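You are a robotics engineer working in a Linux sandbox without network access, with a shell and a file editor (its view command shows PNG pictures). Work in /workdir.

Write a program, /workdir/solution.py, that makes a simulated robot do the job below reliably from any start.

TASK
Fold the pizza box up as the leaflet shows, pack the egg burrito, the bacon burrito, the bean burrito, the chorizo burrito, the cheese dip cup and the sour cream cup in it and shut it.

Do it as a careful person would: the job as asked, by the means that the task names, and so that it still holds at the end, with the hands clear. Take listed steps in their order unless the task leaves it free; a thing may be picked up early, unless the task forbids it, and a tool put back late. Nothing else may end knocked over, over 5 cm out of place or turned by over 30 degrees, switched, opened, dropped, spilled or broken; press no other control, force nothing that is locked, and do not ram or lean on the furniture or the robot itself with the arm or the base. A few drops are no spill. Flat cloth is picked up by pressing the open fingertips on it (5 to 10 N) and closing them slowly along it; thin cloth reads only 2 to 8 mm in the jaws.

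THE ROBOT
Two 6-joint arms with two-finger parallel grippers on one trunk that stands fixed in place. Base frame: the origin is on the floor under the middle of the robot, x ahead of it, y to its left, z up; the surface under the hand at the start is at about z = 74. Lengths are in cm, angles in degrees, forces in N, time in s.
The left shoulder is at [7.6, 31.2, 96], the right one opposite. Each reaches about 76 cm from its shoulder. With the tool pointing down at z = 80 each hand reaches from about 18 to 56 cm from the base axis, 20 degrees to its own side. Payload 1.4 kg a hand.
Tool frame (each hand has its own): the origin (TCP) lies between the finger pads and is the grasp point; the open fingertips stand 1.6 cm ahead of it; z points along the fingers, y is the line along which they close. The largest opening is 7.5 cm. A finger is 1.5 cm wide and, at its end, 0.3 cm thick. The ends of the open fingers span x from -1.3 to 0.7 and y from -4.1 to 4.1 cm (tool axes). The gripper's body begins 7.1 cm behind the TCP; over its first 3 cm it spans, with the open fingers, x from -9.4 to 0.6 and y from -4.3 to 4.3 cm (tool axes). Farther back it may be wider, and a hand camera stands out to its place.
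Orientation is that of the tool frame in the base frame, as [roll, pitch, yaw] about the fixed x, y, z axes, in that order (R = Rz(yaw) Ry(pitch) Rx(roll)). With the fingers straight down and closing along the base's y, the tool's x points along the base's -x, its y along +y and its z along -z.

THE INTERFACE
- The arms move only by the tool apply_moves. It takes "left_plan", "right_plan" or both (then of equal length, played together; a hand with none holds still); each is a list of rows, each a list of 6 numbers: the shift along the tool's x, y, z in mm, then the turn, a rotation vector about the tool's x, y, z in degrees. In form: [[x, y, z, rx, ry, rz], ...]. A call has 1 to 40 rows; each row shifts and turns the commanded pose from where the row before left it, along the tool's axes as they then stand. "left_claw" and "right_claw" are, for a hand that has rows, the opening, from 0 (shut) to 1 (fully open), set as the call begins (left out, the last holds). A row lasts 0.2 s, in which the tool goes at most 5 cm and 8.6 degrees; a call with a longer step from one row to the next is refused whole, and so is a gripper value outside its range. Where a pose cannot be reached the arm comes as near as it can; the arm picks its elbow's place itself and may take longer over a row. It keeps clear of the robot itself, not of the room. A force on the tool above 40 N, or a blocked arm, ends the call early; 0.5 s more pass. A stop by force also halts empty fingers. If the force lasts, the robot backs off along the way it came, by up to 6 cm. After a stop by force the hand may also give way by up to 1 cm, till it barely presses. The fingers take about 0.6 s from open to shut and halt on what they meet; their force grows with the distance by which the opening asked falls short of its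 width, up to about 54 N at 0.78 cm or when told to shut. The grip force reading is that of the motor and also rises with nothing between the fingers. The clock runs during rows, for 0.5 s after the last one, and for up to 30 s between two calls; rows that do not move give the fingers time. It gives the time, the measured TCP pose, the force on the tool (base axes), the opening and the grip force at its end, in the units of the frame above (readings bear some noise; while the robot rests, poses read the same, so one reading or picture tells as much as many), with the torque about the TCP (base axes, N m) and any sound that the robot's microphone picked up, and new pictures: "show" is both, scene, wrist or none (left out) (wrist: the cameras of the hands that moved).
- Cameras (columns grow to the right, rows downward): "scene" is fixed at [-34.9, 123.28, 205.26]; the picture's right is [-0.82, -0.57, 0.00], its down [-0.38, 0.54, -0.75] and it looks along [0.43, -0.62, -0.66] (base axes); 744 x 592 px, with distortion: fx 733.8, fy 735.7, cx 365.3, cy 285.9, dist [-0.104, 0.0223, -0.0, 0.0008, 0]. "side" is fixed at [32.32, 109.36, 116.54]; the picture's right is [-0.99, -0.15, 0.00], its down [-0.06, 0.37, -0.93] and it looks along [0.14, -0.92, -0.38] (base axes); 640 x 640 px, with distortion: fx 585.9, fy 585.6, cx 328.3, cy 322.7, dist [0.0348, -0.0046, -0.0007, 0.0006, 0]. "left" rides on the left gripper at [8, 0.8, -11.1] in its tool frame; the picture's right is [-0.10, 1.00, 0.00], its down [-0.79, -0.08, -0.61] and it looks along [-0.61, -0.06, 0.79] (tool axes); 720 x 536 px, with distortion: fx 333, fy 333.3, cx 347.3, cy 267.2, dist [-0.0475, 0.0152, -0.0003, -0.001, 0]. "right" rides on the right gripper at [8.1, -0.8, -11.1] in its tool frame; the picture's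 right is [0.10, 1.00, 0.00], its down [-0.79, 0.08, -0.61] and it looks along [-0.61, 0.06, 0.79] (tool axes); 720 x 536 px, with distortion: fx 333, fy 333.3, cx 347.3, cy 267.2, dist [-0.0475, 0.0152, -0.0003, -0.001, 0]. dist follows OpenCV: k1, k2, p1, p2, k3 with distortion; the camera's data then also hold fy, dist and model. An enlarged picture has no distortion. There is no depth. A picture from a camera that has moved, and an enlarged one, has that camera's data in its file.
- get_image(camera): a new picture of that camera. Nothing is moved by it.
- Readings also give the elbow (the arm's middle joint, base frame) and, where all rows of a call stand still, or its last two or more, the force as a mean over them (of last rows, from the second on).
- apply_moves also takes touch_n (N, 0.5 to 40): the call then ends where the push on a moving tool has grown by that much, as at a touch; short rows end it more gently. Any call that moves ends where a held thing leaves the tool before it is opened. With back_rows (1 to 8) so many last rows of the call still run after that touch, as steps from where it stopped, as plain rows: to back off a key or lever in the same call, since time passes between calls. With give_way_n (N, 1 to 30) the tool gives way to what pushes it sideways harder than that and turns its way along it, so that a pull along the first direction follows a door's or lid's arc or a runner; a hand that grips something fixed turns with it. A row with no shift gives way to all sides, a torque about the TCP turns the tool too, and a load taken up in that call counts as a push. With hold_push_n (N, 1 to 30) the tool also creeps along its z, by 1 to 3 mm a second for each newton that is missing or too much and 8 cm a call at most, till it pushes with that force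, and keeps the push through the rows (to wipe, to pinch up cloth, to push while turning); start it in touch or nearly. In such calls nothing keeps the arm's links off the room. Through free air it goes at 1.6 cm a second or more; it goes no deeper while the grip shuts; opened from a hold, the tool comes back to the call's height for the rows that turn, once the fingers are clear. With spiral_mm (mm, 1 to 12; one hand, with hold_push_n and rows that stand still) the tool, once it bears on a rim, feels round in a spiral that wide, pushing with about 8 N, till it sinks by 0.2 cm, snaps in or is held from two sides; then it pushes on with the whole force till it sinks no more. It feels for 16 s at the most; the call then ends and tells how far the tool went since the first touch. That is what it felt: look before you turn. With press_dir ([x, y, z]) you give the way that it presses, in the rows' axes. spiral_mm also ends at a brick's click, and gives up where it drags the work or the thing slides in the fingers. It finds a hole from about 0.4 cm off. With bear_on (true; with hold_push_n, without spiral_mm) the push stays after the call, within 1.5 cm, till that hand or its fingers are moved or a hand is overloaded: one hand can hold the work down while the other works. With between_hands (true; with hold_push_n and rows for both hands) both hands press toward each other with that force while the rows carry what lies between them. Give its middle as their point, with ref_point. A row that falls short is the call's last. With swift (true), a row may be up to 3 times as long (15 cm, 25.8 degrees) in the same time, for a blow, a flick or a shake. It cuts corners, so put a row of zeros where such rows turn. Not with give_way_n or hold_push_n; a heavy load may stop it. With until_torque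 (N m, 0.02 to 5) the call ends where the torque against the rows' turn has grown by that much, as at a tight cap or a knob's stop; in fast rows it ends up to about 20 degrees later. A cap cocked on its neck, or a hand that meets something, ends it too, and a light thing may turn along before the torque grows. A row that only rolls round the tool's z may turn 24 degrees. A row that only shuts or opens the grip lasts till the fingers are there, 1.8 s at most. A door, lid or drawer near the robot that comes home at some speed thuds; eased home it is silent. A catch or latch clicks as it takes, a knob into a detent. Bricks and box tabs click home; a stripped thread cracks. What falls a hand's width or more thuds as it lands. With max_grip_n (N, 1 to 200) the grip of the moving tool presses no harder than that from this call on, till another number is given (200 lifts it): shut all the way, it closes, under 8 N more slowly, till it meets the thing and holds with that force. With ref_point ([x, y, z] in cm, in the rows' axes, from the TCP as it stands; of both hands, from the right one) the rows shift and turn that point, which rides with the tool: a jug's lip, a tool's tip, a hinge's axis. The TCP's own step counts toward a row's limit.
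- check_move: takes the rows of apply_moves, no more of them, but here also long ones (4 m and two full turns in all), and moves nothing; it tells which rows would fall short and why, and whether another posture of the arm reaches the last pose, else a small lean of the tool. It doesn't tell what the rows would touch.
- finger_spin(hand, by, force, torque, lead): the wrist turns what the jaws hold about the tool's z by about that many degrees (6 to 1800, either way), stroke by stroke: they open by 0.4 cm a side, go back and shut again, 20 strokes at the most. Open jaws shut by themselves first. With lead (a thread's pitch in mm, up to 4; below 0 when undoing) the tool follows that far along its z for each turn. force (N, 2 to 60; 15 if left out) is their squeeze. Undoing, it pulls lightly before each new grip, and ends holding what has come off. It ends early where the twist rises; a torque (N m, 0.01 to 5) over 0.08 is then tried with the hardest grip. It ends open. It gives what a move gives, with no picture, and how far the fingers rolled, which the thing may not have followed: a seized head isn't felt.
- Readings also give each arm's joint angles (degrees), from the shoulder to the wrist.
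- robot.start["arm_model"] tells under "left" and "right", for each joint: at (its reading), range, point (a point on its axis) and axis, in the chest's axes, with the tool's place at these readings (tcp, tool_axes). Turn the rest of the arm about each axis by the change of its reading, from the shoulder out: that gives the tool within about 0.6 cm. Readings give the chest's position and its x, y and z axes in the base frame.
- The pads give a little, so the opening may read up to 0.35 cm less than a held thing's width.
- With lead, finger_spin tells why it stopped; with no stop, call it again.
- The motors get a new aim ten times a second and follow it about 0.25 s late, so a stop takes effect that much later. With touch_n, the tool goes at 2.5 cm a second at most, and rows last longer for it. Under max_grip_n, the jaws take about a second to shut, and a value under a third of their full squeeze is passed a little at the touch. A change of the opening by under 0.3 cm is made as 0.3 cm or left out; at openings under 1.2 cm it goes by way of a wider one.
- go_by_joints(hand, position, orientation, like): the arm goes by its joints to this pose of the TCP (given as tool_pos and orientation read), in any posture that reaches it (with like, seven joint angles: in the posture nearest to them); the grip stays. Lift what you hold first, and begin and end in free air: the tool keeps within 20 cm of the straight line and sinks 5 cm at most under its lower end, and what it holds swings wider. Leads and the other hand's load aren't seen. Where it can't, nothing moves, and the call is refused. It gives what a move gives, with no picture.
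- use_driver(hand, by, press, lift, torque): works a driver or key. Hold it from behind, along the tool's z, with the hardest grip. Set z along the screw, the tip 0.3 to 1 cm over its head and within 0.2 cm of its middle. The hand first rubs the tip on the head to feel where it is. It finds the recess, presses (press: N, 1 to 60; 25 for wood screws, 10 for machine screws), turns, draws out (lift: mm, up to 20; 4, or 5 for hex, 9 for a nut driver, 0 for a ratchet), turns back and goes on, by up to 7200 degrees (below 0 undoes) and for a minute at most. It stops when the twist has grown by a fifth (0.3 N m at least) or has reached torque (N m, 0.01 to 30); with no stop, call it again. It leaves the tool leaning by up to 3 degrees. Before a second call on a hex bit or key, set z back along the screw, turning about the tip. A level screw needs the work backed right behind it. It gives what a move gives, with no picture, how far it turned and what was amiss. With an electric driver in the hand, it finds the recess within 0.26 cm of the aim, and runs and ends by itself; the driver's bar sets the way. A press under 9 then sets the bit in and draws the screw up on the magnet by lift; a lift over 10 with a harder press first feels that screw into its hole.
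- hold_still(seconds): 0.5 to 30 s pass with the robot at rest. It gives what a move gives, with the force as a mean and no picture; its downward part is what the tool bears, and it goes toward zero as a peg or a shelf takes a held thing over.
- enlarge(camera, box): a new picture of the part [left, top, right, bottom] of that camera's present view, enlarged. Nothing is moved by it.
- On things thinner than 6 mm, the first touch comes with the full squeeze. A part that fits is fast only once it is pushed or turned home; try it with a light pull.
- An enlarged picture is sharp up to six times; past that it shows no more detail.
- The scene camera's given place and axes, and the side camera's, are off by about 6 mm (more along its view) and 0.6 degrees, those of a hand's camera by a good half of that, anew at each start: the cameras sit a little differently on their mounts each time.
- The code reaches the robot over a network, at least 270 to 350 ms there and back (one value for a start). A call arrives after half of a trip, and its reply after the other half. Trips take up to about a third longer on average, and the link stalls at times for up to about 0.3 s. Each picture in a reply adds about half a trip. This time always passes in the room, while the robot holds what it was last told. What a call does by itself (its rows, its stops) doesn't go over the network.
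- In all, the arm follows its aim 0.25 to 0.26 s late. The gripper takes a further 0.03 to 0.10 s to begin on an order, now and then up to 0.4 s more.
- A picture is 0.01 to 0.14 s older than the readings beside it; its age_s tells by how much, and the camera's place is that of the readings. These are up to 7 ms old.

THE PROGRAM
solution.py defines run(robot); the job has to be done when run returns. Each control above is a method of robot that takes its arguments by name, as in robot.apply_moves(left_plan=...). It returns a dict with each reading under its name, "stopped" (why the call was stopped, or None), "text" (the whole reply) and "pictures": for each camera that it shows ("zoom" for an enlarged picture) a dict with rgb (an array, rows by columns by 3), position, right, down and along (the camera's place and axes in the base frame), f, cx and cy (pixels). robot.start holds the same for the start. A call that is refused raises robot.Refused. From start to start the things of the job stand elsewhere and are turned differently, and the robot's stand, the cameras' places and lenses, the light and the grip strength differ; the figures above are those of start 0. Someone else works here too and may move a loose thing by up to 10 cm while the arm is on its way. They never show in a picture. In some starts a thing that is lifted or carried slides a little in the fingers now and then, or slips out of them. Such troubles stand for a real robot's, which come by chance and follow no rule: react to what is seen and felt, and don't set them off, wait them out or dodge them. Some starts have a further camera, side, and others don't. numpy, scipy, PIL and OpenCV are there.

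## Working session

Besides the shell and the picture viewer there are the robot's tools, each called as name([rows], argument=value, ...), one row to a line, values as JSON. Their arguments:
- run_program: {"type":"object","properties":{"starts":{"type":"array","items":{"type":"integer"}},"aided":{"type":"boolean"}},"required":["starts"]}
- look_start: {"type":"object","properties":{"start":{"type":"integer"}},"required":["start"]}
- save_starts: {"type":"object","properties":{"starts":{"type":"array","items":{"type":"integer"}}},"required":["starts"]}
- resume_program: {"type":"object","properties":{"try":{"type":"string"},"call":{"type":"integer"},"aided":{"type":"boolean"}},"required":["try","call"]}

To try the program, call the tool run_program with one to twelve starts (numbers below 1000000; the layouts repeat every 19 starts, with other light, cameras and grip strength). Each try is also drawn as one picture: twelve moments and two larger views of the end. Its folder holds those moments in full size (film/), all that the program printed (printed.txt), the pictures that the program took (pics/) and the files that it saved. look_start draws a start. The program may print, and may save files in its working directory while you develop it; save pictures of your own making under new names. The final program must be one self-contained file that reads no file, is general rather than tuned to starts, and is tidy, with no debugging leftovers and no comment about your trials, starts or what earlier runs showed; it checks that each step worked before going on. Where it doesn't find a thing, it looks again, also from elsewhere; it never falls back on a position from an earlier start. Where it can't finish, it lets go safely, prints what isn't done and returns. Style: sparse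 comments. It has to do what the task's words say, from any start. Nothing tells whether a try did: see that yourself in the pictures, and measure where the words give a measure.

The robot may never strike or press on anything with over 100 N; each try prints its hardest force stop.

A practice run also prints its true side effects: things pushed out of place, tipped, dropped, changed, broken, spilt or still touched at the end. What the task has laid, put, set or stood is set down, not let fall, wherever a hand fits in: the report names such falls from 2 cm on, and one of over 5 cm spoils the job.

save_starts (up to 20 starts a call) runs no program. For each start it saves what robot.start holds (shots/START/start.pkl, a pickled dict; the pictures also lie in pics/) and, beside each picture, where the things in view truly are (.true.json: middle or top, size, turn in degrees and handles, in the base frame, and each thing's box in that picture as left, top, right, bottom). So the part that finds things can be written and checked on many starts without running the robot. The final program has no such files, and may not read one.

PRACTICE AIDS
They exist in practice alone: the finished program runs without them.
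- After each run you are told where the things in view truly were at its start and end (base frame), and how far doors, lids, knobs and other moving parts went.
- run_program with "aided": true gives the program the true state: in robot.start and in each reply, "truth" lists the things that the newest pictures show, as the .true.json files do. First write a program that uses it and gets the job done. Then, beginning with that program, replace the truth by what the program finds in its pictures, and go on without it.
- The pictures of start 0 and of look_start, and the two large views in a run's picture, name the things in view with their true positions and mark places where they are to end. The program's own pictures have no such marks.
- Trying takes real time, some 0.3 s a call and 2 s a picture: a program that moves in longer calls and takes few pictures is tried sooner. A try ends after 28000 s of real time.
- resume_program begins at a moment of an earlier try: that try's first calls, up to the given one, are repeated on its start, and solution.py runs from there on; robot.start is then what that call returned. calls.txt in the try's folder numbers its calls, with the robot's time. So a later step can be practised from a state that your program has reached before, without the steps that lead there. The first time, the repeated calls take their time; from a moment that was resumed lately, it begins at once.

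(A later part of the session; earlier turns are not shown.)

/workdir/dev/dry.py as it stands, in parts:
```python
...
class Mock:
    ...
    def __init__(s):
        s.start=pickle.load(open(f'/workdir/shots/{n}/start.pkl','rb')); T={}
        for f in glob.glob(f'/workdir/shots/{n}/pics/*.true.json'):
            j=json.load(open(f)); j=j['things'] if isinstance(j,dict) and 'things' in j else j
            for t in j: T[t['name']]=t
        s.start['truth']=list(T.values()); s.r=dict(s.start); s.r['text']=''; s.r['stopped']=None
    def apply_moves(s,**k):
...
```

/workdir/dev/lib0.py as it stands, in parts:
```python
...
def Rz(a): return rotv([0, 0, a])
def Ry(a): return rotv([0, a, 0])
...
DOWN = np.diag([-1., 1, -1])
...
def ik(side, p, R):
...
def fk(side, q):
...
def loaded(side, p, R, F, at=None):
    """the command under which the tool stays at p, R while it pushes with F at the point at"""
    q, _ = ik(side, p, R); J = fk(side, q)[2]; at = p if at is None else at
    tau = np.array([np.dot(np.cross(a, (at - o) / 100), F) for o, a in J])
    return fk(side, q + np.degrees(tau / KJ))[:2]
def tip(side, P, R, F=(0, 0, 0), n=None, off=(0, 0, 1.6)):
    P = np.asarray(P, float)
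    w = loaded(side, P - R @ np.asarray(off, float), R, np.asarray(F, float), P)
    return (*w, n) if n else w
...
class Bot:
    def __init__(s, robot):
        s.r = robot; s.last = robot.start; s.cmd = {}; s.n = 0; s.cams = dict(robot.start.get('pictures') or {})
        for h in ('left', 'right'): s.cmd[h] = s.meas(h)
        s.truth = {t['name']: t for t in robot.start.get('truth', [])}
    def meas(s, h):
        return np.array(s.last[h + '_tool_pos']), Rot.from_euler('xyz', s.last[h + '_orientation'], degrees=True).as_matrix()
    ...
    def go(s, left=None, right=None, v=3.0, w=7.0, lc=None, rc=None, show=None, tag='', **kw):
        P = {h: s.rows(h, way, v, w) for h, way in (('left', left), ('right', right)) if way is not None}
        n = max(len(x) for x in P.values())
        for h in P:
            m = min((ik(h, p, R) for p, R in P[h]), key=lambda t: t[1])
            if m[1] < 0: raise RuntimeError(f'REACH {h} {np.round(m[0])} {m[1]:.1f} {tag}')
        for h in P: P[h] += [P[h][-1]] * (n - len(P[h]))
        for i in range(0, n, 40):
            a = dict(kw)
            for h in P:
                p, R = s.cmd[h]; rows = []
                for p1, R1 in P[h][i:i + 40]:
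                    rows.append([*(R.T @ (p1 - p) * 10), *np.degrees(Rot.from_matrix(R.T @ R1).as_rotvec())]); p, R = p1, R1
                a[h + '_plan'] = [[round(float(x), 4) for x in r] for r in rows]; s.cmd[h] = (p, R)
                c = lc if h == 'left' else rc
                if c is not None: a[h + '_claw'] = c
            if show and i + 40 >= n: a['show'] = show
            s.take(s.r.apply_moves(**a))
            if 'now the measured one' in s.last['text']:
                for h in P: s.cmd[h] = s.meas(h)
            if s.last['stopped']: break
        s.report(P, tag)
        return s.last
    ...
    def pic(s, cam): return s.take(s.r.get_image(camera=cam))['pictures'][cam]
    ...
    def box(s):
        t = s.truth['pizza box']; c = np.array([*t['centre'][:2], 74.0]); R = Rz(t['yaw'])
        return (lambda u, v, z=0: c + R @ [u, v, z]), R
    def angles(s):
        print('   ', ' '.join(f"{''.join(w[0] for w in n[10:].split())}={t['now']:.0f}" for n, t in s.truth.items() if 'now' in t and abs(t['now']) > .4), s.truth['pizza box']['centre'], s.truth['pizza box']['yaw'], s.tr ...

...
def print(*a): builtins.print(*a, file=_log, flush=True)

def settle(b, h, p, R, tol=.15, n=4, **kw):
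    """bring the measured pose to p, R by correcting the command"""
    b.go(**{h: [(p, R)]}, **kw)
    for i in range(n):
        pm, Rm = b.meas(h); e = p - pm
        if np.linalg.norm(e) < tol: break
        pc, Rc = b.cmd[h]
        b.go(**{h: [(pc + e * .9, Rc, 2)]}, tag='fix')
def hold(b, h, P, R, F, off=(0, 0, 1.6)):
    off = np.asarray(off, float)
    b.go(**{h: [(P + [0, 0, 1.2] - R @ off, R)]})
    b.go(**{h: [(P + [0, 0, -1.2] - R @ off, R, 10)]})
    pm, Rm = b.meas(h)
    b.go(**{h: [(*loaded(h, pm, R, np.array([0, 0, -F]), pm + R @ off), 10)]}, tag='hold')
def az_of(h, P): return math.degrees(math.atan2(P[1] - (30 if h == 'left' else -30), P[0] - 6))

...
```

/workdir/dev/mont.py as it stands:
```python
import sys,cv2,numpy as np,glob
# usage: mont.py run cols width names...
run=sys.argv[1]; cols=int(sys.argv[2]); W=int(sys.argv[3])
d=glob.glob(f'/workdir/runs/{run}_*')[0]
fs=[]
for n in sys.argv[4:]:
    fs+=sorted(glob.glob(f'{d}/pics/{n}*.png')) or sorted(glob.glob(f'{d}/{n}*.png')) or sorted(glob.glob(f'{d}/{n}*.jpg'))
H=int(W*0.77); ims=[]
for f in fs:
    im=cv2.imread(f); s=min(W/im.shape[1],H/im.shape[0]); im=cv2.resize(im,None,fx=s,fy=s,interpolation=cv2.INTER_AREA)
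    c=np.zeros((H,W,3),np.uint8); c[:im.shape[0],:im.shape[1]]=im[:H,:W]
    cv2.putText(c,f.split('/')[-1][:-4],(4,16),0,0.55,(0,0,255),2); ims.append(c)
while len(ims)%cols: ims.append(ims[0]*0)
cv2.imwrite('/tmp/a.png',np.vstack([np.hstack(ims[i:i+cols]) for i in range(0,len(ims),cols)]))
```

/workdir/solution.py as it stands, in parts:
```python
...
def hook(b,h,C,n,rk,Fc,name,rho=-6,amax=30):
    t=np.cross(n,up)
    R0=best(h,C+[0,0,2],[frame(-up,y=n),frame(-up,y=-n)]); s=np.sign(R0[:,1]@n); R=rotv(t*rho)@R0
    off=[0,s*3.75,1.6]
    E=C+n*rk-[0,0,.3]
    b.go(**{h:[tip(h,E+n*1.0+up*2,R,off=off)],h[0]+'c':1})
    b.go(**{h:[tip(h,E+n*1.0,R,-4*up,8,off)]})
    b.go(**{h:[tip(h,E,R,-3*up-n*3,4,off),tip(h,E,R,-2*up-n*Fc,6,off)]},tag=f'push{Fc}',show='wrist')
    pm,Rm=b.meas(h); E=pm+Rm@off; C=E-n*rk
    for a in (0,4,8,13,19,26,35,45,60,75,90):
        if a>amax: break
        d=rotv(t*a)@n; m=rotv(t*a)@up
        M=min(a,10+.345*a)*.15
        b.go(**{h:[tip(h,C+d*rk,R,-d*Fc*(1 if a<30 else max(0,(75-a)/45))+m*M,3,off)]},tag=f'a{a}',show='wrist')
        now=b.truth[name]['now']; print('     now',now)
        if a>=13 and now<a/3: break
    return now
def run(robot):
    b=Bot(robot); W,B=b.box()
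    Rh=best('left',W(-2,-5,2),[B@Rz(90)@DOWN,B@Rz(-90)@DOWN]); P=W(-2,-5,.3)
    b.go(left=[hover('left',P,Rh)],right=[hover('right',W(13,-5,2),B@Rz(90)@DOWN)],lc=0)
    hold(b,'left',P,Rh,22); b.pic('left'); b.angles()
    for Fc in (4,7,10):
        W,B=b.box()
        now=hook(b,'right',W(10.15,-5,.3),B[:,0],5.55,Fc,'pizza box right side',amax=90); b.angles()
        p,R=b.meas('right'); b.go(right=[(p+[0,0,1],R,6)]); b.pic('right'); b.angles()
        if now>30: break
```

```bash
cd /workdir; sed -i 's/R=rotv(t\*rho)@R0$/R=rotv(t*rho)@R0@Ry(-14)/; s/P=W(-2,-5,.3)/P=W(-2,-5,.3); Rh=Rh@Ry(-12)/' solution.py; python - <<'E'
import sys,os; sys.path.insert(0,'/workdir/dev'); os.chdir('/tmp')
from lib0 import Rz,Ry,DOWN
print((Rz(90)@DOWN@Ry(-14)).round(2))
E
python dev/dry.py 5 2>&1 | tail -2
```

```text
[[-0.   -1.    0.  ]
 [-0.97  0.    0.24]
 [-0.24  0.   -0.97]]
        ~~~~~~~^^^^^^
KeyError: 'pizza box right side'
```

```bash
cd /workdir; python - <<'E'
s=open('dev/dry.py').read()
s=s.replace("        s.start['truth']=","        for k in ['left side','right side','left front ear','right front ear','left back ear','right back ear','front wall','wall top','inner wall','back wall','lid','left lid wing','right lid wing','lid flap']: T['pizza box '+k]=dict(name='pizza box '+k,now=90)\n        s.start['truth']=")
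open('dev/dry.py','w').write(s)
E
python dev/dry.py 5 2>&1 | tail -2
```

```text
dry ok
```

run_program(starts=[5], aided=true)

```text
start 5: the program ran to its end; ended at 59 s after 32 calls; force stops 0; side effects: order box left side is still touched; picture: runs/020_start5/film.png
truly, at the start (base frame, cm): pizza box middle [36.9, -4.1, 74.1], turned 5.0 degrees; egg burrito middle [29.9, -45.0, 75.8], turned -155.0 degrees; pizza box inside top [36.9, -4.0, 74.3], turned 5.0 degrees; bacon burrito middle [24.2, -33.4, 75.8], turned 7.0 degrees; bean burrito middle [41.0, -36.3, 75.8], turned -84.0 degrees; chorizo burrito middle [52.3, -29.5, 75.8], turned 122.0 degrees; cheese dip cup middle [56.1, 22.3, 75.7], turned 148.0 degrees; sour cream cup middle [54.5, 46.3, 75.7], turned 77.0 degrees; pizza box lid flap middle [33.5, 34.5, 74.1], turned to 0.0 degrees (shut 90.0, open 0.0); pizza box lid middle [34.6, 22.1, 74.1], turned to 0.0 degrees (shut 90.0, open 0.0); pizza box right lid wing middle [46.4, 23.5, 74.1], turned to 0.0 degrees (shut 90.0, open 0.0); pizza box left lid wing middle [22.7, 21.4, 74.1], turned to 0.0 degrees (shut 90.0, open 0.0); peg tin middle [33.0, -94.0, 76.2], turned -90.0 degrees; pizza box back wall middle [35.7, 9.3, 74.1], turned to -0.0 degrees (shut 90.0, open 0.0); pizza box right back ear middle [48.6, 10.2, 74.1], turned to 0.0 degrees (shut 90.0, open 0.0); pizza box inner wall middle [38.7, -23.6, 74.1], turned to -0.0 degrees (shut 90.0, open 0.0)
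truly, at the end (base frame, cm): pizza box middle [24.7, -2.5, 74.2], turned -19.0 degrees; egg burrito middle [29.9, -45.0, 75.8], turned -155.0 degrees; pizza box inside top [24.7, -2.3, 74.3], turned -19.0 degrees; bacon burrito middle [24.2, -33.4, 75.8], turned 7.0 degrees; bean burrito middle [41.0, -36.3, 75.8], turned -84.0 degrees; chorizo burrito middle [52.3, -29.5, 75.8], turned 122.0 degrees; cheese dip cup middle [56.1, 22.3, 75.7], turned 148.0 degrees; sour cream cup middle [54.5, 46.3, 75.7], turned 77.0 degrees; pizza box front wall middle [20.3, -15.2, 74.2], turned to 0.1 degrees (shut 90.0, open 0.0); pizza box wall top middle [19.3, -18.1, 74.2], turned to 0.1 degrees (shut 90.0, open 0.0); pizza box inner wall middle [18.3, -21.0, 74.2], turned to 0.0 degrees (shut 90.0, open 0.0); pizza box left front ear middle [8.1, -10.8, 74.1], turned to 0.0 degrees (shut 90.0, open 0.0); pizza box right front ear middle [32.5, -19.2, 74.2], turned to 0.2 degrees (shut 90.0, open 0.0); pizza box right back ear middle [41.2, 5.8, 74.2], turned to 0.0 degrees (shut 90.0, open 0.0); pizza box right side middle [36.9, -6.7, 74.2], turned to 0.1 degrees (shut 90.0, open 0.0); pizza box back wall middle [29.1, 10.2, 74.2], turned to -0.4 degrees (shut 90.0, open 0.0)
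truly, parts that move: pizza box lid flap turns from 90 (shut) to 0 (open) degrees: 0 at the start, 0 to 0 on the way, 0 at the end; pizza box lid turns from 90 (shut) to 0 (open) degrees: 0 at the start, 0 to 0 on the way, 0 at the end; pizza box right lid wing turns from 90 (shut) to 0 (open) degrees: 0 at the start, 0 to 0 on the way, 0 at the end; pizza box left lid wing turns from 90 (shut) to 0 (open) degrees: 0 at the start, 0 to 0 on the way, 0 at the end; pizza box back wall turns from 90 (shut) to 0 (open) degrees: -0 at the start, -0.4 to -0 on the way, -0.4 at the end; pizza box right back ear turns from 90 (shut) to 0 (open) degrees: 0 at the start, 0 to 0 on the way, 0 at the end; pizza box inner wall turns from 90 (shut) to 0 (open) degrees: -0 at the start, -0 to -0 on the way, 0 at the end; pizza box right front ear turns from 90 (shut) to 0 (open) degrees: -0 at the start, -0 to 0.2 on the way, 0.2 at the end
```

```bash
cd /workdir; cut -c1-160 runs/020_start5/log.txt; python dev/mont.py 020 4 400 '0[0-3]*right'
```

```text
   TXT ['left hand out of reach, approached as far as the arm can: row 18 (row 18: the arm would meet the other arm; short by 1.1 cm and 2.0 degrees)', 'right h
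#1  l t=4.4 p=[35.38 -4.72 87.24] err=[0.  4.5 0.9] rot=[1. 2. 7.] F=[  3.2  -7.1 -15.1  -0. ] Fr=-0.1 w=0.0 g=39.4
#1  r t=4.4 p=[ 48.04 -12.47  88.64] err=[-2.2 -4.5  0.6] rot=[ 1.  2. -9.] F=[ 4.7  1.7 -5.9 -0.8] Fr=-1.6 w=7.5 g=0.1
   TXT ['left hand out of reach, approached as far as the arm can: row 1 (row 1: the arm would meet the other arm; short by 2.1 cm and 5.0 degrees)']
#2  l t=5.5 p=[35.62 -5.05 87.18] err=[ 0.3  3.9 10.1] rot=[-14. -11.   7.] F=[  7.3 -10.4 -64.4   0. ] Fr=-1.1 w=0.0 g=39.9
#3  l t=8.3 p=[36.18 -5.71 85.53] err=[ 0.9  3.2 10.9] rot=[-15. -11.   7.] F=[  8.  -11.4 -65.6   0. ] Fr=1.1 w=0.0 g=39.3
#4 hold l t=11.3 p=[32.8   0.97 85.98] err=[-0.5  3.4  7.3] rot=[-14. -11.   6.] F=[ -2.8   1.2 -59.1   0. ] Fr=-1.4 w=0.0 g=39.5
     [36.9, -4.1, 74.1] 5.0 0
#6  r t=13.4 p=[ 47.97 -12.41  78.94] err=[-2.5 -4.1  1. ] rot=[ 0.  1. -8.] F=[ -0.1  -0.2 -17.1  -1.7] Fr=0.2 w=7.5 g=0.0
#7  r t=15.8 p=[ 47.37 -12.61  76.26] err=[-2.1 -3.9  1.8] rot=[ 1.  1. -8.] F=[ -1.1  -0.2 -18.7  -1.5] Fr=3.5 w=7.5 g=0.0
#8 push4 r t=18.8 p=[ 46.14 -12.59  76.25] err=[ 0.4 -3.4  1.4] rot=[ 2. -5. -7.] F=[ -4.8  -0.2 -16.1  -1.2] Fr=5.2 w=7.5 g=0.0
#9 a0 r t=20.4 p=[ 40.99 -16.1   76.56] err=[-1.7 -2.4  0.9] rot=[ 2. -1. -7.] F=[  0.6  -1.3 -13.9  -1.8] Fr=0.4 w=7.5 g=0.0
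     now -0.0
#10 a4 r t=22.0 p=[ 40.61 -16.26  76.65] err=[-2.1 -2.6  0.5] rot=[ 1. -0. -7.] F=[  0.8  -1.3 -12.3  -1.8] Fr=-1.2 w=7.5 g=0.0
     now 0.0
#11 a8 r t=23.5 p=[ 39.96 -16.51  76.81] err=[-2.7 -2.8  0.2] rot=[ 1.  1. -7.] F=[  1.   -1.  -10.7  -1.6] Fr=-1.3 w=7.5 g=0.0
     now 0.0
#12 a13 r t=25.1 p=[ 39.59 -16.66  77.29] err=[-2.9 -3.   0.1] rot=[ 0.  2. -7.] F=[  0.9  -1.  -10.5  -1.6] Fr=-0.9 w=7.5 g=0.0
     now 0.0
     [33.3, -4.7, 74.2] -2.0 0
#13  r t=27.3 p=[ 36.12 -19.2   78.65] err=[-3.5 -2.5  0.4] rot=[ 0.  2. -7.] F=[  0.6  -1.1 -12.3  -1.4] Fr=-0.7 w=7.5 g=0.0
     [33.3, -4.7, 74.2] -2.0 0
#15  r t=29.4 p=[ 43.45 -14.13  78.83] err=[-2.8 -3.6  0.9] rot=[ 1.  2. -8.] F=[ -0.8   0.3 -16.5  -0.7] Fr=0.5 w=7.5 g=0.1
#16  r t=31.8 p=[ 42.73 -14.28  76.23] err=[-2.5 -3.3  1.5] rot=[ 1.  1. -8.] F=[ -1.   -0.1 -18.2  -0.9] Fr=2.8 w=7.5 g=0.1
#17 push7 r t=34.6 p=[ 39.73 -13.77  76.64] err=[ 0.8 -2.3  1.6] rot=[ 2. -6. -7.] F=[ -5.6  -0.5 -18.1  -0.9] Fr=4.9 w=7.5 g=0.1
#18 a0 r t=36.1 p=[ 32.16 -16.74  76.97] err=[-1.3 -1.5  1.1] rot=[ 2. -2. -7.] F=[ -0.8  -2.7 -17.9  -1.7] Fr=3.2 w=7.5 g=0.1
     now 0.0
#19 a4 r t=37.7 p=[ 30.99 -17.07  77.22] err=[-2.5 -1.9  0.9] rot=[ 1.  0. -7.] F=[  0.6  -3.1 -16.3  -1.8] Fr=-0.2 w=7.5 g=0.1
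     now 0.0
#20 a8 r t=39.3 p=[ 30.61 -17.21  77.34] err=[-2.8 -2.   0.6] rot=[ 0.  1. -7.] F=[  1.   -3.1 -14.2  -1.7] Fr=-1.3 w=7.5 g=0.1
     now 0.0
#21 a13 r t=40.9 p=[ 30.47 -17.22  77.78] err=[-2.8 -2.   0.5] rot=[ 0.  1. -8.] F=[  0.9  -3.3 -14.3  -1.8] Fr=-2.1 w=7.5 g=0.1
     now 0.0
     [26.9, -3.9, 74.1] -14.0 0
#22  r t=43.0 p=[ 26.98 -18.74  79.56] err=[-3.5 -1.5  0.8] rot=[-0.  2. -7.] F=[  1.5  -4.1 -16.6  -1.9] Fr=-0.9 w=7.5 g=0.1
     [26.9, -3.9, 74.1] -14.0 0
#24  r t=45.1 p=[ 35.19 -14.85  79.05] err=[-3.1 -2.5  1.1] rot=[ 1.  2. -8.] F=[  2.   -0.8 -21.   -0.9] Fr=-0.1 w=7.5 g=0.0
#25  r t=47.6 p=[ 34.58 -14.97  76.33] err=[-2.8 -2.3  1.2] rot=[ 1.  1. -8.] F=[  2.2  -2.  -20.5  -1.3] Fr=0.2 w=7.5 g=0.0
#26 push10 r t=50.4 p=[ 30.54 -13.69  76.88] err=[ 1.3 -0.9  1.3] rot=[ 2. -7. -7.] F=[ -4.3  -2.4 -23.3  -1.6] Fr=3.6 w=7.5 g=0.1
   TXT ["right hand out of reach, approached as far as the arm can: row 3 (row 3: the arm would meet the robot's body; short by 0.9 cm and 0.0 degrees)"]
#27 a0 r t=52.1 p=[ 21.58 -14.87  77.3 ] err=[-1.1  0.2  1. ] rot=[ 1. -1. -8.] F=[  5.1  -8.6 -21.3  -2.9] Fr=-1.1 w=7.5 g=0.1
     now 0.1
#28 a4 r t=53.7 p=[ 20.75 -15.41  77.69] err=[-1.9 -0.4  1. ] rot=[ 0.  1. -8.] F=[  5.2  -8.4 -20.8  -2.9] Fr=-1.3 w=7.5 g=0.0
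     now 0.1
#29 a8 r t=55.3 p=[ 20.53 -15.34  77.94] err=[-2.  -0.3  0.8] rot=[ 0.  1. -8.] F=[  6.1  -9.1 -19.1  -3. ] Fr=-1.2 w=7.5 g=0.0
     now 0.1
#30 a13 r t=56.8 p=[ 20.52 -15.35  77.94] err=[-1.9 -0.3  0.4] rot=[ 0.  1. -8.] F=[  6.4  -9.5 -15.   -2.8] Fr=-0.9 w=7.5 g=0.1
     now 0.1
     [24.7, -2.5, 74.2] -19.0 0
   TXT ["right hand out of reach, approached as far as the arm can: row 1 (row 1: the arm would meet the robot's body; short by 0.5 cm and 1.0 degrees)"]
#31  r t=58.0 p=[ 20.52 -15.34  77.94] err=[ 0.  0. -1.] rot=[-0. -0. -0.] F=[ 2.  -1.8 10.1  0.1] Fr=-1.4 w=7.5 g=0.0
     [24.7, -2.5, 74.2] -19.0 0
```

```bash
cd /workdir; python - <<'E'
s=open('dev/lib0.py').read()
s=s.replace("""            if 'now the measured one' in s.last['text']:""","""            if 'out of reach' in s.last['text']: raise RuntimeError('SHORT ' + tag)
            if 'now the measured one' in s.last['text']:""")
s=s.replace("""        for i in range(0, n, 40):
            a = dict(kw)""","""        for i in range(n):
            at = {h: P[h][i] if h in P else s.cmd[h] for h in ('left', 'right')}
            g = gap(at['left'], at['right'])
            if g < s.least: s.least = g; print(f'   gap {g:.1f} at #{s.n + 1} {tag} row {i}')
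        for i in range(0, n, 40):
            a = dict(kw)""")
s=s.replace("s.cmd = {}; s.n = 0;","s.cmd = {}; s.n = 0; s.least = 5;")
s+='''
def balls(h, p, R):
    """spheres (centre, radius) that cover the hand and forearm"""
    sg = 1 if h == 'left' else -1
    L = [(0, 0, 0, 1.6), (-1.3, 0, -3, 2.4), (-2, 0, -5.5, 2.8), (-6, 0, -6, 2.8), (-4.4, 0, -12, 4), (-4.4, 0, -16.6, 4), (4, 0, -11.5, 1.2), (8.6, .8 * sg, -12, 2.2)]
    L += [(x, y, -8.6, 2) for x in (-7.4, -4.4, -1.4) for y in (-3.2, 0, 3.2)]
    L = np.array(L); C = [p + L[:, :3] @ R.T]; r = [L[:, 3]]
    J = fk(h, ik(h, p, R)[0])[2]
    C.append([J[3][0]] + [J[3][0] + (J[2][0] - J[3][0]) * t for t in (.2, .4, .6, .8, 1)]); r.append([4.2] + [3.6] * 5)
    return np.vstack(C), np.concatenate(r)
def gap(l, r):
    A, ra = balls('left', *l); B, rb = balls('right', *r)
    return (np.linalg.norm(A[:, None] - B, axis=2) - ra[:, None] - rb).min()
'''
open('dev/lib0.py','w').write(s)
E
cat > /tmp/g.py <<'E'
import sys,os,pickle; sys.path.insert(0,'/workdir/dev'); os.chdir('/tmp')
from lib0 import gap
D=pickle.load(open('/workdir/runs/020_start5/data.pkl','rb'))
print(gap(D[0][1:3],D[1][1:3]),gap(D[2][1:3],D[1][1:3]))
D=pickle.load(open('/workdir/runs/015_start0/data.pkl','rb'))
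r=[d for d in D if d[0]=='right'][-1]
print([round(gap(d[1:3],r[1:3]),1) for d in D if d[0]=='left'])
E
python /tmp/g.py
sed -i 's/W(-2,-5,/W(-5,-5,/g; s/hover(.right.,W(13,-5,2),B@Rz(90)@DOWN)/hover("right",W(14,-5,2),B@Rz(90)@DOWN@Ry(-14),z=5,a=0)/; s/hover(.left.,P,Rh)/hover("left",P,Rh,z=6,a=0)/' solution.py; python dev/dry.py 5 2>&1 | tail -2; grep gap /tmp/dry/log.txt
```

```text
1.6493611985550674 1.5161361013086418
[np.float64(8.6), np.float64(8.3), np.float64(5.6), np.float64(4.2), np.float64(2.5), np.float64(1.3), np.float64(1.1), np.float64(0.4), np.float64(-0.4), np.float64(-1.2), np.float64(6.6)]
dry ok
   gap 4.5 at #1  row 16
   gap 3.4 at #1  row 18
   gap 0.5 at #1  row 19
   gap 0.4 at #18 a75 row 1
   gap -0.2 at #18 a75 row 2
   gap -0.8 at #19 a90 row 0
   gap -1.3 at #19 a90 row 1
   gap -1.9 at #19 a90 row 2
   gap -2.0 at #20  row 0
   gap -2.1 at #20  row 1
   gap -2.2 at #20  row 2
   gap -2.2 at #20  row 3
   gap -2.3 at #20  row 4
   gap -2.4 at #20  row 5
```

```bash
cd /workdir; sed -i 's/W(-5,-5,/W(-5,-2,/g; s/W(14,-5,2)/W(14,-2,2)/; s/W(10.15,-5,.3)/W(10.15,-2,.3)/; s/Ry(-14)/Ry(-20)/g; s/Rh=Rh@Ry(-12)/Rh=B@Rz(-90)@DOWN@Ry(-16)/' solution.py; python dev/dry.py 5 2>&1 | tail -2; grep gap /tmp/dry/log.txt
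```

```text
dry ok
   gap 4.9 at #1  row 17
   gap 3.4 at #1  row 20
   gap 3.4 at #15 a35 row 2
   gap 3.4 at #16 a45 row 0
   gap 3.3 at #16 a45 row 1
   gap 3.2 at #16 a45 row 2
   gap 3.0 at #17 a60 row 0
   gap 2.5 at #17 a60 row 1
   gap 2.0 at #17 a60 row 2
   gap 1.5 at #18 a75 row 0
   gap 0.9 at #18 a75 row 1
   gap 0.4 at #18 a75 row 2
   gap -0.2 at #19 a90 row 0
   gap -0.8 at #19 a90 row 1
   gap -1.3 at #19 a90 row 2
   gap -1.4 at #20  row 0
   gap -1.5 at #20  row 1
   gap -1.5 at #20  row 2
   gap -1.6 at #20  row 3
   gap -1.7 at #20  row 4
   gap -1.8 at #20  row 5
```

```bash
cd /workdir; sed -i 's/amax=90/amax=45/' solution.py
```

```text
(no output)
```

run_program(starts=[5], aided=true)

```text
start 5: the program ran to its end; ended at 63 s after 35 calls; force stops 0; side effects: order box is still touched; order box right side is still touched; picture: runs/021_start5/film.png
truly, at the start (base frame, cm): pizza box middle [36.9, -4.1, 74.1], turned 5.0 degrees; egg burrito middle [29.9, -45.0, 75.8], turned -155.0 degrees; pizza box inside top [36.9, -4.0, 74.3], turned 5.0 degrees; bacon burrito middle [24.2, -33.4, 75.8], turned 7.0 degrees; bean burrito middle [41.0, -36.3, 75.8], turned -84.0 degrees; chorizo burrito middle [52.3, -29.5, 75.8], turned 122.0 degrees; cheese dip cup middle [56.1, 22.3, 75.7], turned 148.0 degrees; sour cream cup middle [54.5, 46.3, 75.7], turned 77.0 degrees; pizza box lid flap middle [33.5, 34.5, 74.1], turned to 0.0 degrees (shut 90.0, open 0.0); pizza box lid middle [34.6, 22.1, 74.1], turned to 0.0 degrees (shut 90.0, open 0.0); pizza box right lid wing middle [46.4, 23.5, 74.1], turned to 0.0 degrees (shut 90.0, open 0.0); pizza box left lid wing middle [22.7, 21.4, 74.1], turned to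 0.0 degrees (shut 90.0, open 0.0); peg tin middle [33.0, -94.0, 76.2], turned -90.0 degrees; pizza box back wall middle [35.7, 9.3, 74.1], turned to -0.0 degrees (shut 90.0, open 0.0); pizza box right back ear middle [48.6, 10.2, 74.1], turned to 0.0 degrees (shut 90.0, open 0.0); pizza box inner wall middle [38.7, -23.6, 74.1], turned to -0.0 degrees (shut 90.0, open 0.0)
truly, at the end (base frame, cm): pizza box middle [36.0, -4.1, 74.1], turned 4.0 degrees; egg burrito middle [29.9, -45.0, 75.8], turned -155.0 degrees; pizza box inside top [36.0, -3.9, 74.3], turned 4.0 degrees; bacon burrito middle [24.2, -33.4, 75.8], turned 7.0 degrees; bean burrito middle [41.0, -36.3, 75.8], turned -84.0 degrees; chorizo burrito middle [52.3, -29.5, 75.8], turned 122.0 degrees; cheese dip cup middle [56.1, 22.3, 75.7], turned 148.0 degrees; sour cream cup middle [54.5, 46.3, 75.7], turned 77.0 degrees; pizza box right side middle [48.9, -3.3, 74.2], turned to 1.4 degrees (shut 90.0, open 0.0); pizza box left side middle [23.1, -4.9, 74.2], turned to 0.1 degrees (shut 90.0, open 0.0); pizza box right front ear middle [49.7, -16.5, 74.2], turned to 0.0 degrees (shut 90.0, open 0.0); pizza box front wall middle [36.9, -17.5, 74.2], turned to 0.1 degrees (shut 90.0, open 0.0); pizza box back wall middle [35.1, 9.3, 74.1], turned to 0.0 degrees (shut 90.0, open 0.0); pizza box right back ear middle [48.0, 10.0, 74.2], turned to 0.0 degrees (shut 90.0, open 0.0); pizza box left front ear middle [24.0, -18.2, 74.2], turned to 0.0 degrees (shut 90.0, open 0.0); pizza box wall top middle [37.1, -20.6, 74.2], turned to 0.0 degrees (shut 90.0, open 0.0)
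truly, parts that move: pizza box lid flap turns from 90 (shut) to 0 (open) degrees: 0 at the start, 0 to 0 on the way, 0 at the end; pizza box lid turns from 90 (shut) to 0 (open) degrees: 0 at the start, 0 to 0 on the way, 0 at the end; pizza box right lid wing turns from 90 (shut) to 0 (open) degrees: 0 at the start, 0 to 0 on the way, 0 at the end; pizza box left lid wing turns from 90 (shut) to 0 (open) degrees: 0 at the start, 0 to 0 on the way, 0 at the end; pizza box back wall turns from 90 (shut) to 0 (open) degrees: -0 at the start, -0 to -0 on the way, 0 at the end; pizza box right back ear turns from 90 (shut) to 0 (open) degrees: 0 at the start, 0 to 0 on the way, 0 at the end; pizza box inner wall turns from 90 (shut) to 0 (open) degrees: -0 at the start, -0 to -0 on the way, -0 at the end; pizza box right side turns from 90 (shut) to 0 (open) degrees: 0 at the start, 0 to 11.2 on the way, 1.4 at the end
```

```bash
cd /workdir; cut -c1-150 runs/021_start5/log.txt; python dev/mont.py 021 4 400 '0[0-3]*right'
```

```text
   gap 4.9 at #1  row 17
   gap 3.4 at #1  row 20
#1  l t=5.0 p=[32.29 -6.32 80.81] err=[0.2 0.2 0.5] rot=[-0. -0.  1.] F=[ 0.  -0.6 -2.6  0. ] Fr=0.3 w=0.0 g=39.4
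#1  r t=5.0 p=[51.21 -5.1  81.76] err=[ 0.2 -0.2  0.8] rot=[ 0. -1. -1.] F=[ 0.4  0.5 -2.9 -0.2] Fr=0.1 w=7.5 g=0.1
#2  l t=6.2 p=[32.35 -6.34 78.02] err=[ 0.3 -0.3  1. ] rot=[-1. -1.  1.] F=[ 0.4 -0.9 -4.   0. ] Fr=1.1 w=0.0 g=39.9
#3  l t=9.0 p=[32.34 -6.24 76.38] err=[ 0.3 -0.2  1.7] rot=[-0. -1.  1.] F=[ 1.  -2.  -7.9  0. ] Fr=6.9 w=0.0 g=39.3
#4 hold l t=11.8 p=[32.13 -5.98 76.04] err=[ 3.6 -5.2  5.6] rot=[-11.  -8.   0.] F=[ -0.1   0.3 -21.1   0. ] Fr=20.2 w=0.0 g=39.5
     [36.9, -4.1, 74.1] 5.0 0
#6  r t=13.5 p=[49.96 -5.22 78.45] err=[-0.2  0.3  0.6] rot=[-0. -0.  0.] F=[ 1.6 -0.  -1.8 -0.5] Fr=0.0 w=7.5 g=0.0
#7  r t=15.9 p=[49.5  -5.71 75.81] err=[0.4 0.4 1.5] rot=[ 0. -1.  0.] F=[ 0.9  0.4 -3.9 -0.2] Fr=4.1 w=7.5 g=0.0
#8 push4 r t=18.7 p=[48.71 -5.72 75.72] err=[3.3 0.7 1. ] rot=[ 2. -8.  1.] F=[-3.8 -0.2 -1.7 -0. ] Fr=0.9 w=7.5 g=0.1
#9 a0 r t=20.3 p=[48.68 -5.73 75.77] err=[3.3 0.6 0.6] rot=[ 2. -7.  0.] F=[-3.9 -0.1  0.1  0.1] Fr=1.4 w=7.5 g=0.1
     now 0.6
#10 a4 r t=21.9 p=[48.68 -5.76 75.77] err=[3.2 0.5 0.1] rot=[ 2. -7.  1.] F=[-4.3 -0.4  1.4  0.1] Fr=0.3 w=7.5 g=0.0
     now 0.9
#11 a8 r t=23.4 p=[48.67 -5.75 75.8 ] err=[ 3.3  0.5 -0.3] rot=[ 2. -7.  1.] F=[-4.5 -0.6  2.9  0.1] Fr=-2.0 w=7.5 g=0.0
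     now 1.0
#12 a13 r t=25.0 p=[48.63 -5.74 76.08] err=[ 3.4  0.4 -0.7] rot=[ 2. -7.  0.] F=[-4.7 -0.8  3.9  0. ] Fr=-2.4 w=7.5 g=0.0
     now 4.2
    rs=4 [36.9, -4.1, 74.1] 5.0 0
#13  r t=27.4 p=[48.59 -5.8  76.17] err=[-0.  -0.1 -0.9] rot=[-0.  0. -0.] F=[-0.3 -0.6  2.7 -0.1] Fr=-1.4 w=7.5 g=0.0
    rs=1 [36.9, -4.1, 74.1] 5.0 0
#15  r t=28.9 p=[50.64 -5.04 78.73] err=[0.4 0.5 0.8] rot=[ 0. -1. -0.] F=[ 1.1 -0.  -1.6 -0.3] Fr=0.6 w=7.5 g=0.0
#16  r t=31.3 p=[49.44 -5.66 75.83] err=[0.3 0.5 1.5] rot=[ 1. -1.  0.] F=[ 0.6  0.2 -4.1 -0.1] Fr=3.3 w=7.5 g=0.0
#17 push7 r t=34.1 p=[48.62 -5.73 75.73] err=[5.6 1.1 1.1] rot=[  4. -13.   1.] F=[-7.1 -0.5 -1.7  0.1] Fr=0.7 w=7.5 g=0.0
#18 a0 r t=35.7 p=[48.55 -5.77 75.74] err=[5.7 1.  0.7] rot=[  4. -13.   1.] F=[-7.5 -0.5 -0.2  0.2] Fr=0.6 w=7.5 g=0.4
     now 2.1
#19 a4 r t=37.3 p=[48.54 -5.78 75.75] err=[5.7 0.9 0.3] rot=[  4. -13.   1.] F=[-7.7 -0.7  1.2  0.2] Fr=-0.1 w=7.5 g=0.2
     now 2.2
#20 a8 r t=38.9 p=[48.53 -5.78 75.74] err=[ 5.7  0.9 -0.2] rot=[  3. -13.   1.] F=[-7.9 -0.9  2.8  0.2] Fr=-1.5 w=7.5 g=0.1
     now 2.3
#21 a13 r t=40.5 p=[48.49 -5.78 75.99] err=[ 5.8  0.9 -0.4] rot=[  4. -13.   1.] F=[-8.3 -1.2  3.4  0.2] Fr=-2.3 w=7.5 g=0.4
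     now 5.0
#22 a19 r t=42.1 p=[48.44 -5.81 76.22] err=[ 6.1  1.  -0.7] rot=[  4. -13.   1.] F=[-8.9 -1.4  4.4  0.2] Fr=-3.4 w=7.5 g=0.2
     now 7.1
#23 a26 r t=43.6 p=[48.05 -6.   76.56] err=[ 6.2  0.9 -0.9] rot=[  4. -13.   1.] F=[-9.2 -1.3  4.7  0.3] Fr=-2.5 w=7.5 g=0.0
     now 9.9
#24 a35 r t=45.2 p=[48.01 -6.01 76.69] err=[ 6.2  0.9 -1.4] rot=[  4. -13.   1.] F=[-9.4 -1.3  7.3  0.5] Fr=-3.4 w=7.5 g=0.2
     now 11.2
    rs=11 [36.5, -4.1, 74.1] 4.0 0
#25  r t=47.4 p=[47.82 -6.11 77.09] err=[-0.2 -0.1 -0.6] rot=[-0.  1. -0.] F=[ 0.1 -0.   2.1  0.1] Fr=-0.1 w=7.5 g=0.1
     [36.5, -4.1, 74.1] 4.0 0
#27  r t=48.9 p=[49.71 -5.37 77.85] err=[-0.1  0.4 -0. ] rot=[ 0. -0.  1.] F=[-0.3 -0.5  0.5  0.1] Fr=0.0 w=7.5 g=0.1
#28  r t=51.3 p=[49.11 -5.73 75.82] err=[0.4 0.6 1.5] rot=[ 1. -1.  1.] F=[-0.1  0.3 -3.1  0.3] Fr=6.0 w=7.47 g=0.0
#29 push10 r t=54.2 p=[48.04 -5.83 75.74] err=[7.8 1.6 0.9] rot=[  6. -17.   2.] F=[-10.1  -0.6  -1.3   0.3] Fr=3.9 w=7.5 g=0.4
   gap 3.4 at #30 a0 row 2
#30 a0 r t=55.8 p=[47.97 -5.81 75.69] err=[8.1 1.4 0.6] rot=[  6. -18.   2.] F=[-11.1  -0.4   0.3   0.5] Fr=2.9 w=7.5 g=0.5
     now 0.6
   gap 3.4 at #31 a4 row 0
   gap 3.4 at #31 a4 row 1
   gap 3.4 at #31 a4 row 2
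#31 a4 r t=57.3 p=[47.95 -5.83 75.69] err=[8.1 1.4 0.2] rot=[  6. -18.   2.] F=[-11.3  -0.7   1.4   0.5] Fr=1.4 w=7.5 g=0.0
     now 0.7
   gap 3.3 at #32 a8 row 0
   gap 3.3 at #32 a8 row 1
   gap 3.3 at #32 a8 row 2
#32 a8 r t=58.9 p=[47.94 -5.83 75.7 ] err=[ 8.2  1.4 -0.2] rot=[  6. -18.   2.] F=[-11.6  -0.9   2.8   0.5] Fr=-0.6 w=7.5 g=0.4
     now 0.7
   gap 3.2 at #33 a13 row 0
   gap 3.2 at #33 a13 row 1
   gap 3.1 at #33 a13 row 2
#33 a13 r t=60.5 p=[47.49 -5.96 75.69] err=[ 7.9  1.3 -0.6] rot=[  5. -17.   1.] F=[-11.3  -1.2   3.8   0.4] Fr=-1.2 w=7.5 g=0.2
     now 0.0
     [36.0, -4.1, 74.1] 4.0 0
#34  r t=62.7 p=[48.05 -5.76 76.04] err=[ 0.6  0.2 -0.6] rot=[ 1. -1. -0.] F=[-0.9 -0.7  2.6  0.1] Fr=-0.6 w=7.5 g=0.0
    rs=1 [36.0, -4.1, 74.1] 4.0 0
```

```bash
cd /workdir; python - <<'E'
s=open('solution.py').read()
s=s.replace("M=min(a,10+.345*a)*.15","M=min(a,10+.345*a)*.22")
s=s.replace("+m*M,3,off)","+m*M+2.5*up*(a<80),3,off)")
s=s.replace("for a in (0,4,8,13,19,26,35,45,60,75,90):","for a in (0,4,8,13,19,26,35,45,55,65,75,85,95):")
s=s.replace("if a>=13 and now<a/3: break","if a>=19 and now<a/5: break")
s=s.replace("for Fc in (4,7,10):","for Fc in (6,):").replace("amax=45)","amax=95)")
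s=s.replace("Rh=B@Rz(-90)@DOWN@Ry(-16)","Rh=B@Ry(-15)@Rz(-90)@DOWN@Ry(-14)").replace("W(-5,-2,","W(-6.5,-2,").replace("Rh,22)","Rh,27)")
s=s.replace("p,R=b.meas('right'); b.go(right=[(p+[0,0,1],R,6)])","p,R=b.meas('right'); b.go(right=[(p+[2,0,0],R,6),(p+[3,0,6],R,6)])")
open('solution.py','w').write(s)
s=open('dev/lib0.py').read()
s=s.replace("if g < s.least: s.least = g;","if g < s.least - .5: s.least = g;")
open('dev/lib0.py','w').write(s)
E
python dev/dry.py 5 2>&1 | tail -2; grep gap /tmp/dry/log.txt
```

```text
dry ok
   gap 4.3 at #19 a75 row 1
   gap 3.4 at #20 a85 row 0
   gap 2.8 at #20 a85 row 1
   gap 2.3 at #20 a85 row 2
   gap 1.4 at #21 a95 row 1
```

```bash
cd /workdir; sed -i 's/amax=95)/amax=85)/' solution.py
```

```text
(no output)
```

run_program(starts=[5], aided=true)

```text
start 5: the program crashed; ended at 27 s after 13 calls; force stops 0; side effects: order box is still touched; picture: runs/022_start5/film.png
truly, at the start (base frame, cm): pizza box middle [36.9, -4.1, 74.1], turned 5.0 degrees; egg burrito middle [29.9, -45.0, 75.8], turned -155.0 degrees; pizza box inside top [36.9, -4.0, 74.3], turned 5.0 degrees; bacon burrito middle [24.2, -33.4, 75.8], turned 7.0 degrees; bean burrito middle [41.0, -36.3, 75.8], turned -84.0 degrees; chorizo burrito middle [52.3, -29.5, 75.8], turned 122.0 degrees; cheese dip cup middle [56.1, 22.3, 75.7], turned 148.0 degrees; sour cream cup middle [54.5, 46.3, 75.7], turned 77.0 degrees; pizza box lid flap middle [33.5, 34.5, 74.1], turned to 0.0 degrees (shut 90.0, open 0.0); pizza box lid middle [34.6, 22.1, 74.1], turned to 0.0 degrees (shut 90.0, open 0.0); pizza box right lid wing middle [46.4, 23.5, 74.1], turned to 0.0 degrees (shut 90.0, open 0.0); pizza box left lid wing middle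 [22.7, 21.4, 74.1], turned to 0.0 degrees (shut 90.0, open 0.0); peg tin middle [33.0, -94.0, 76.2], turned -90.0 degrees; pizza box back wall middle [35.7, 9.3, 74.1], turned to -0.0 degrees (shut 90.0, open 0.0); pizza box right back ear middle [48.6, 10.2, 74.1], turned to 0.0 degrees (shut 90.0, open 0.0); pizza box inner wall middle [38.7, -23.6, 74.1], turned to -0.0 degrees (shut 90.0, open 0.0)
truly, at the end (base frame, cm): pizza box middle [36.9, -4.1, 74.1], turned 5.0 degrees; egg burrito middle [29.9, -45.0, 75.8], turned -155.0 degrees; pizza box inside top [36.9, -4.0, 74.3], turned 5.0 degrees; bacon burrito middle [24.2, -33.4, 75.8], turned 7.0 degrees; bean burrito middle [41.0, -36.3, 75.8], turned -84.0 degrees; chorizo burrito middle [52.3, -29.5, 75.8], turned 122.0 degrees; cheese dip cup middle [56.1, 22.3, 75.7], turned 148.0 degrees; sour cream cup middle [54.5, 46.3, 75.7], turned 77.0 degrees; pizza box right side middle [49.8, -3.0, 74.2], turned to 0.0 degrees (shut 90.0, open 0.0); pizza box left side middle [24.1, -5.3, 74.1], turned to 0.0 degrees (shut 90.0, open 0.0); pizza box right front ear middle [50.9, -16.2, 74.2], turned to -0.0 degrees (shut 90.0, open 0.0); pizza box front wall middle [38.1, -17.5, 74.1], turned to 0.0 degrees (shut 90.0, open 0.0); pizza box left front ear middle [25.2, -18.5, 74.2], turned to 0.0 degrees (shut 90.0, open 0.0); pizza box back wall middle [35.7, 9.3, 74.1], turned to 0.0 degrees (shut 90.0, open 0.0); pizza box left back ear middle [22.9, 7.9, 74.2], turned to 0.0 degrees (shut 90.0, open 0.0); pizza box wall top middle [38.4, -20.6, 74.2], turned to -0.0 degrees (shut 90.0, open 0.0)
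truly, parts that move: pizza box lid flap turns from 90 (shut) to 0 (open) degrees: 0 at the start, 0 to 0 on the way, 0 at the end; pizza box lid turns from 90 (shut) to 0 (open) degrees: 0 at the start, 0 to 0 on the way, 0 at the end; pizza box right lid wing turns from 90 (shut) to 0 (open) degrees: 0 at the start, 0 to 0 on the way, 0 at the end; pizza box left lid wing turns from 90 (shut) to 0 (open) degrees: 0 at the start, 0 to 0 on the way, 0 at the end; pizza box back wall turns from 90 (shut) to 0 (open) degrees: -0 at the start, -0 to -0 on the way, 0 at the end; pizza box right back ear turns from 90 (shut) to 0 (open) degrees: 0 at the start, 0 to 0 on the way, 0 at the end; pizza box inner wall turns from 90 (shut) to 0 (open) degrees: -0 at the start, -0 to -0 on the way, -0 at the end; pizza box right side turns from 90 (shut) to 0 (open) degrees: 0 at the start, 0 to 3.2 on the way, 0 at the end
Traceback (most recent call last):
  File "solution.py", line 30, in run
    p,R=b.meas('right'); b.go(right=[(p+[2,0,0],R,6),(p+[3,0,6],R,6)]); b.pic('right'); b.angles()
                         ~~~~^^^^^^^^^^^^^^^^^^^^^^^^^^^^^^^^^^^^^^^^^
  File "/workdir/dev/lib0.py", line 88, in go
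    if m[1] < 0: raise RuntimeError(f'REACH {h} {np.round(m[0])} {m[1]:.1f} {tag}')
                 ^^^^^^^^^^^^^^^^^^^^^^^^^^^^^^^^^^^^^^^^^^^^^^^^^^^^^^^^^^^^^^^^^^
RuntimeError: REACH right [ 27.  72.  26.  90.  67. -67.] -2.5
```

```bash
cd /workdir; cut -c1-150 runs/022_start5/log.txt; python dev/mont.py 022 4 400 '0[0-3]*right'
```

```text
#1  l t=5.0 p=[30.58 -6.65 80.75] err=[-0.   0.   0.5] rot=[-1.  0.  1.] F=[ 0.9 -0.3 -1.6 -0. ] Fr=0.3 w=0.0 g=39.4
#1  r t=5.0 p=[51.11 -5.1  81.72] err=[ 0.1 -0.2  0.7] rot=[ 0. -1. -1.] F=[ 0.5  0.4 -3.2 -0.3] Fr=-0.7 w=7.5 g=0.1
#2  l t=6.2 p=[30.32 -6.59 77.79] err=[ 0.2 -0.3  0.8] rot=[-1.  0.  1.] F=[ 1.3 -0.8 -2.6 -0. ] Fr=1.1 w=0.0 g=39.9
#3  l t=9.0 p=[30.38 -6.57 76.35] err=[ 0.2 -0.3  1.8] rot=[-1.  0.  1.] F=[ 2.9 -2.  -7.5 -0. ] Fr=7.9 w=0.0 g=39.3
#4 hold l t=11.8 p=[29.82 -6.15 75.7 ] err=[ 5.7 -7.2  6.5] rot=[-14. -14.  -1.] F=[ -0.4   0.9 -25.5   0. ] Fr=24.9 w=0.0 g=39.0
     [36.9, -4.1, 74.1] 5.0 0
#6  r t=13.5 p=[50.07 -5.21 78.47] err=[-0.1  0.3  0.6] rot=[-0. -0.  0.] F=[ 1.5 -0.  -1.7 -0.4] Fr=0.0 w=7.5 g=0.1
#7  r t=15.9 p=[49.3  -5.69 75.85] err=[0.2 0.4 1.5] rot=[ 0. -1.  0.] F=[ 1.2  0.4 -4.  -0.2] Fr=3.8 w=7.47 g=0.1
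#8 push6 r t=18.7 p=[48.61 -5.74 75.67] err=[4.8 1.  1. ] rot=[  3. -11.   1.] F=[-6.  -0.5 -1.6  0. ] Fr=1.5 w=7.5 g=0.2
#9 a0 r t=20.3 p=[48.61 -5.7  75.79] err=[ 4.3  0.5 -0. ] rot=[ 2. -9.  1.] F=[-5.6 -0.2  2.3  0.1] Fr=-0.6 w=7.5 g=0.6
     now 1.2
#10 a4 r t=21.9 p=[48.6  -5.7  75.83] err=[ 4.2  0.4 -0.5] rot=[ 2. -9.  1.] F=[-5.7 -0.4  3.9  0.1] Fr=-1.3 w=7.5 g=0.1
     now 1.8
#11 a8 r t=23.4 p=[48.62 -5.69 75.98] err=[ 4.3  0.4 -0.9] rot=[ 2. -9.  1.] F=[-5.9 -0.5  5.2  0.1] Fr=-2.6 w=7.5 g=0.2
     now 3.2
#12 a13 r t=25.0 p=[45.02 -6.21 76.84] err=[ 0.8 -0.2 -0.7] rot=[-0. -2.  1.] F=[-1.9  0.4  3.   0.3] Fr=-1.6 w=7.5 g=0.1
     now 0.5
#13 a19 r t=26.6 p=[43.94 -6.48 77.32] err=[ 0.2 -0.4 -0.8] rot=[-1. -0.  0.] F=[-0.7  0.4  2.7  0.1] Fr=-1.0 w=7.5 g=0.1
     now 0.0
     [36.9, -4.1, 74.1] 5.0 0
```

```bash
cd /workdir; cat >> dev/lib0.py <<'E'
up=np.array([0,0,1.])
def hover(h,p,R,z=12,a=20): return p+[0,0,z],Rz(az_of(h,p))@Ry(-a)@Rz(-az_of(h,p))@R
E
cat > solution.py <<'E'
import sys; sys.path.insert(0,'/workdir/dev')
from lib0 import *
def run(robot):
    b=Bot(robot); b.pic('left'); W,B=b.box()
    Rl=Rz(-60)@DOWN@Ry(-12); P=W(0,9,.3)
    b.go(left=[hover('left',P,Rl,10,0)],lc=0,max_grip_n=200); hold(b,'left',P,Rl,8)
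    pm=b.meas('left')[0]
    b.go(left=[(*loaded('left',pm+[-10,-13,0],Rl,np.array([-2,-2.5,-8])),16)])
    pm=b.meas('left')[0]
    b.go(left=[(pm+[0,0,1],Rl,4),(pm+[0,0,12],Rl)],show='wrist'); b.angles(); W,B=b.box()
    Rr=B@Rz(90)@DOWN@Ry(-14); Rl=B@Rz(-90)@DOWN@Ry(-14)
    b.go(left=[hover('left',W(-17,0,0),Rl,10,0)])
    b.go(right=[hover('right',W(6,0,0),Rr,6,0)],rc=0); hold(b,'right',W(6,0,.3),Rr,28)
    b.go(left=[tip('left',W(-16.3,0,.2),Rl)],show='wrist'); b.angles(); W,B=b.box()
    u=B[:,0]
    for a,F in ((27,3),(32,5),(40,6),(50,7),(60,7),(70,8),(80,8),(90,8)):
        c,s=np.cos(np.radians(a)),np.sin(np.radians(a))
        b.go(left=[tip('left',W(-10.7-5.55*c,0,5.55*s-1.5),Rl,u*F,n=4)],show='wrist',tag=f'a{a}'); b.angles()
    b.go(left=[tip('left',W(-17,0,3),Rl,n=8)],show='wrist'); b.angles()
E
python dev/dry.py 0 2>&1 | tail -2; grep gap /tmp/dry/log.txt
```

```text
                 ^^^^^^^^^^^^^^^^^^^^^^^^^^^^^^^^^^^^^^^^^^^^^^^^^^^^^^^^^^^^^^^^^^
RuntimeError: REACH right [ 42.  82.  14.  75.  80. -47.] -29.8 
```

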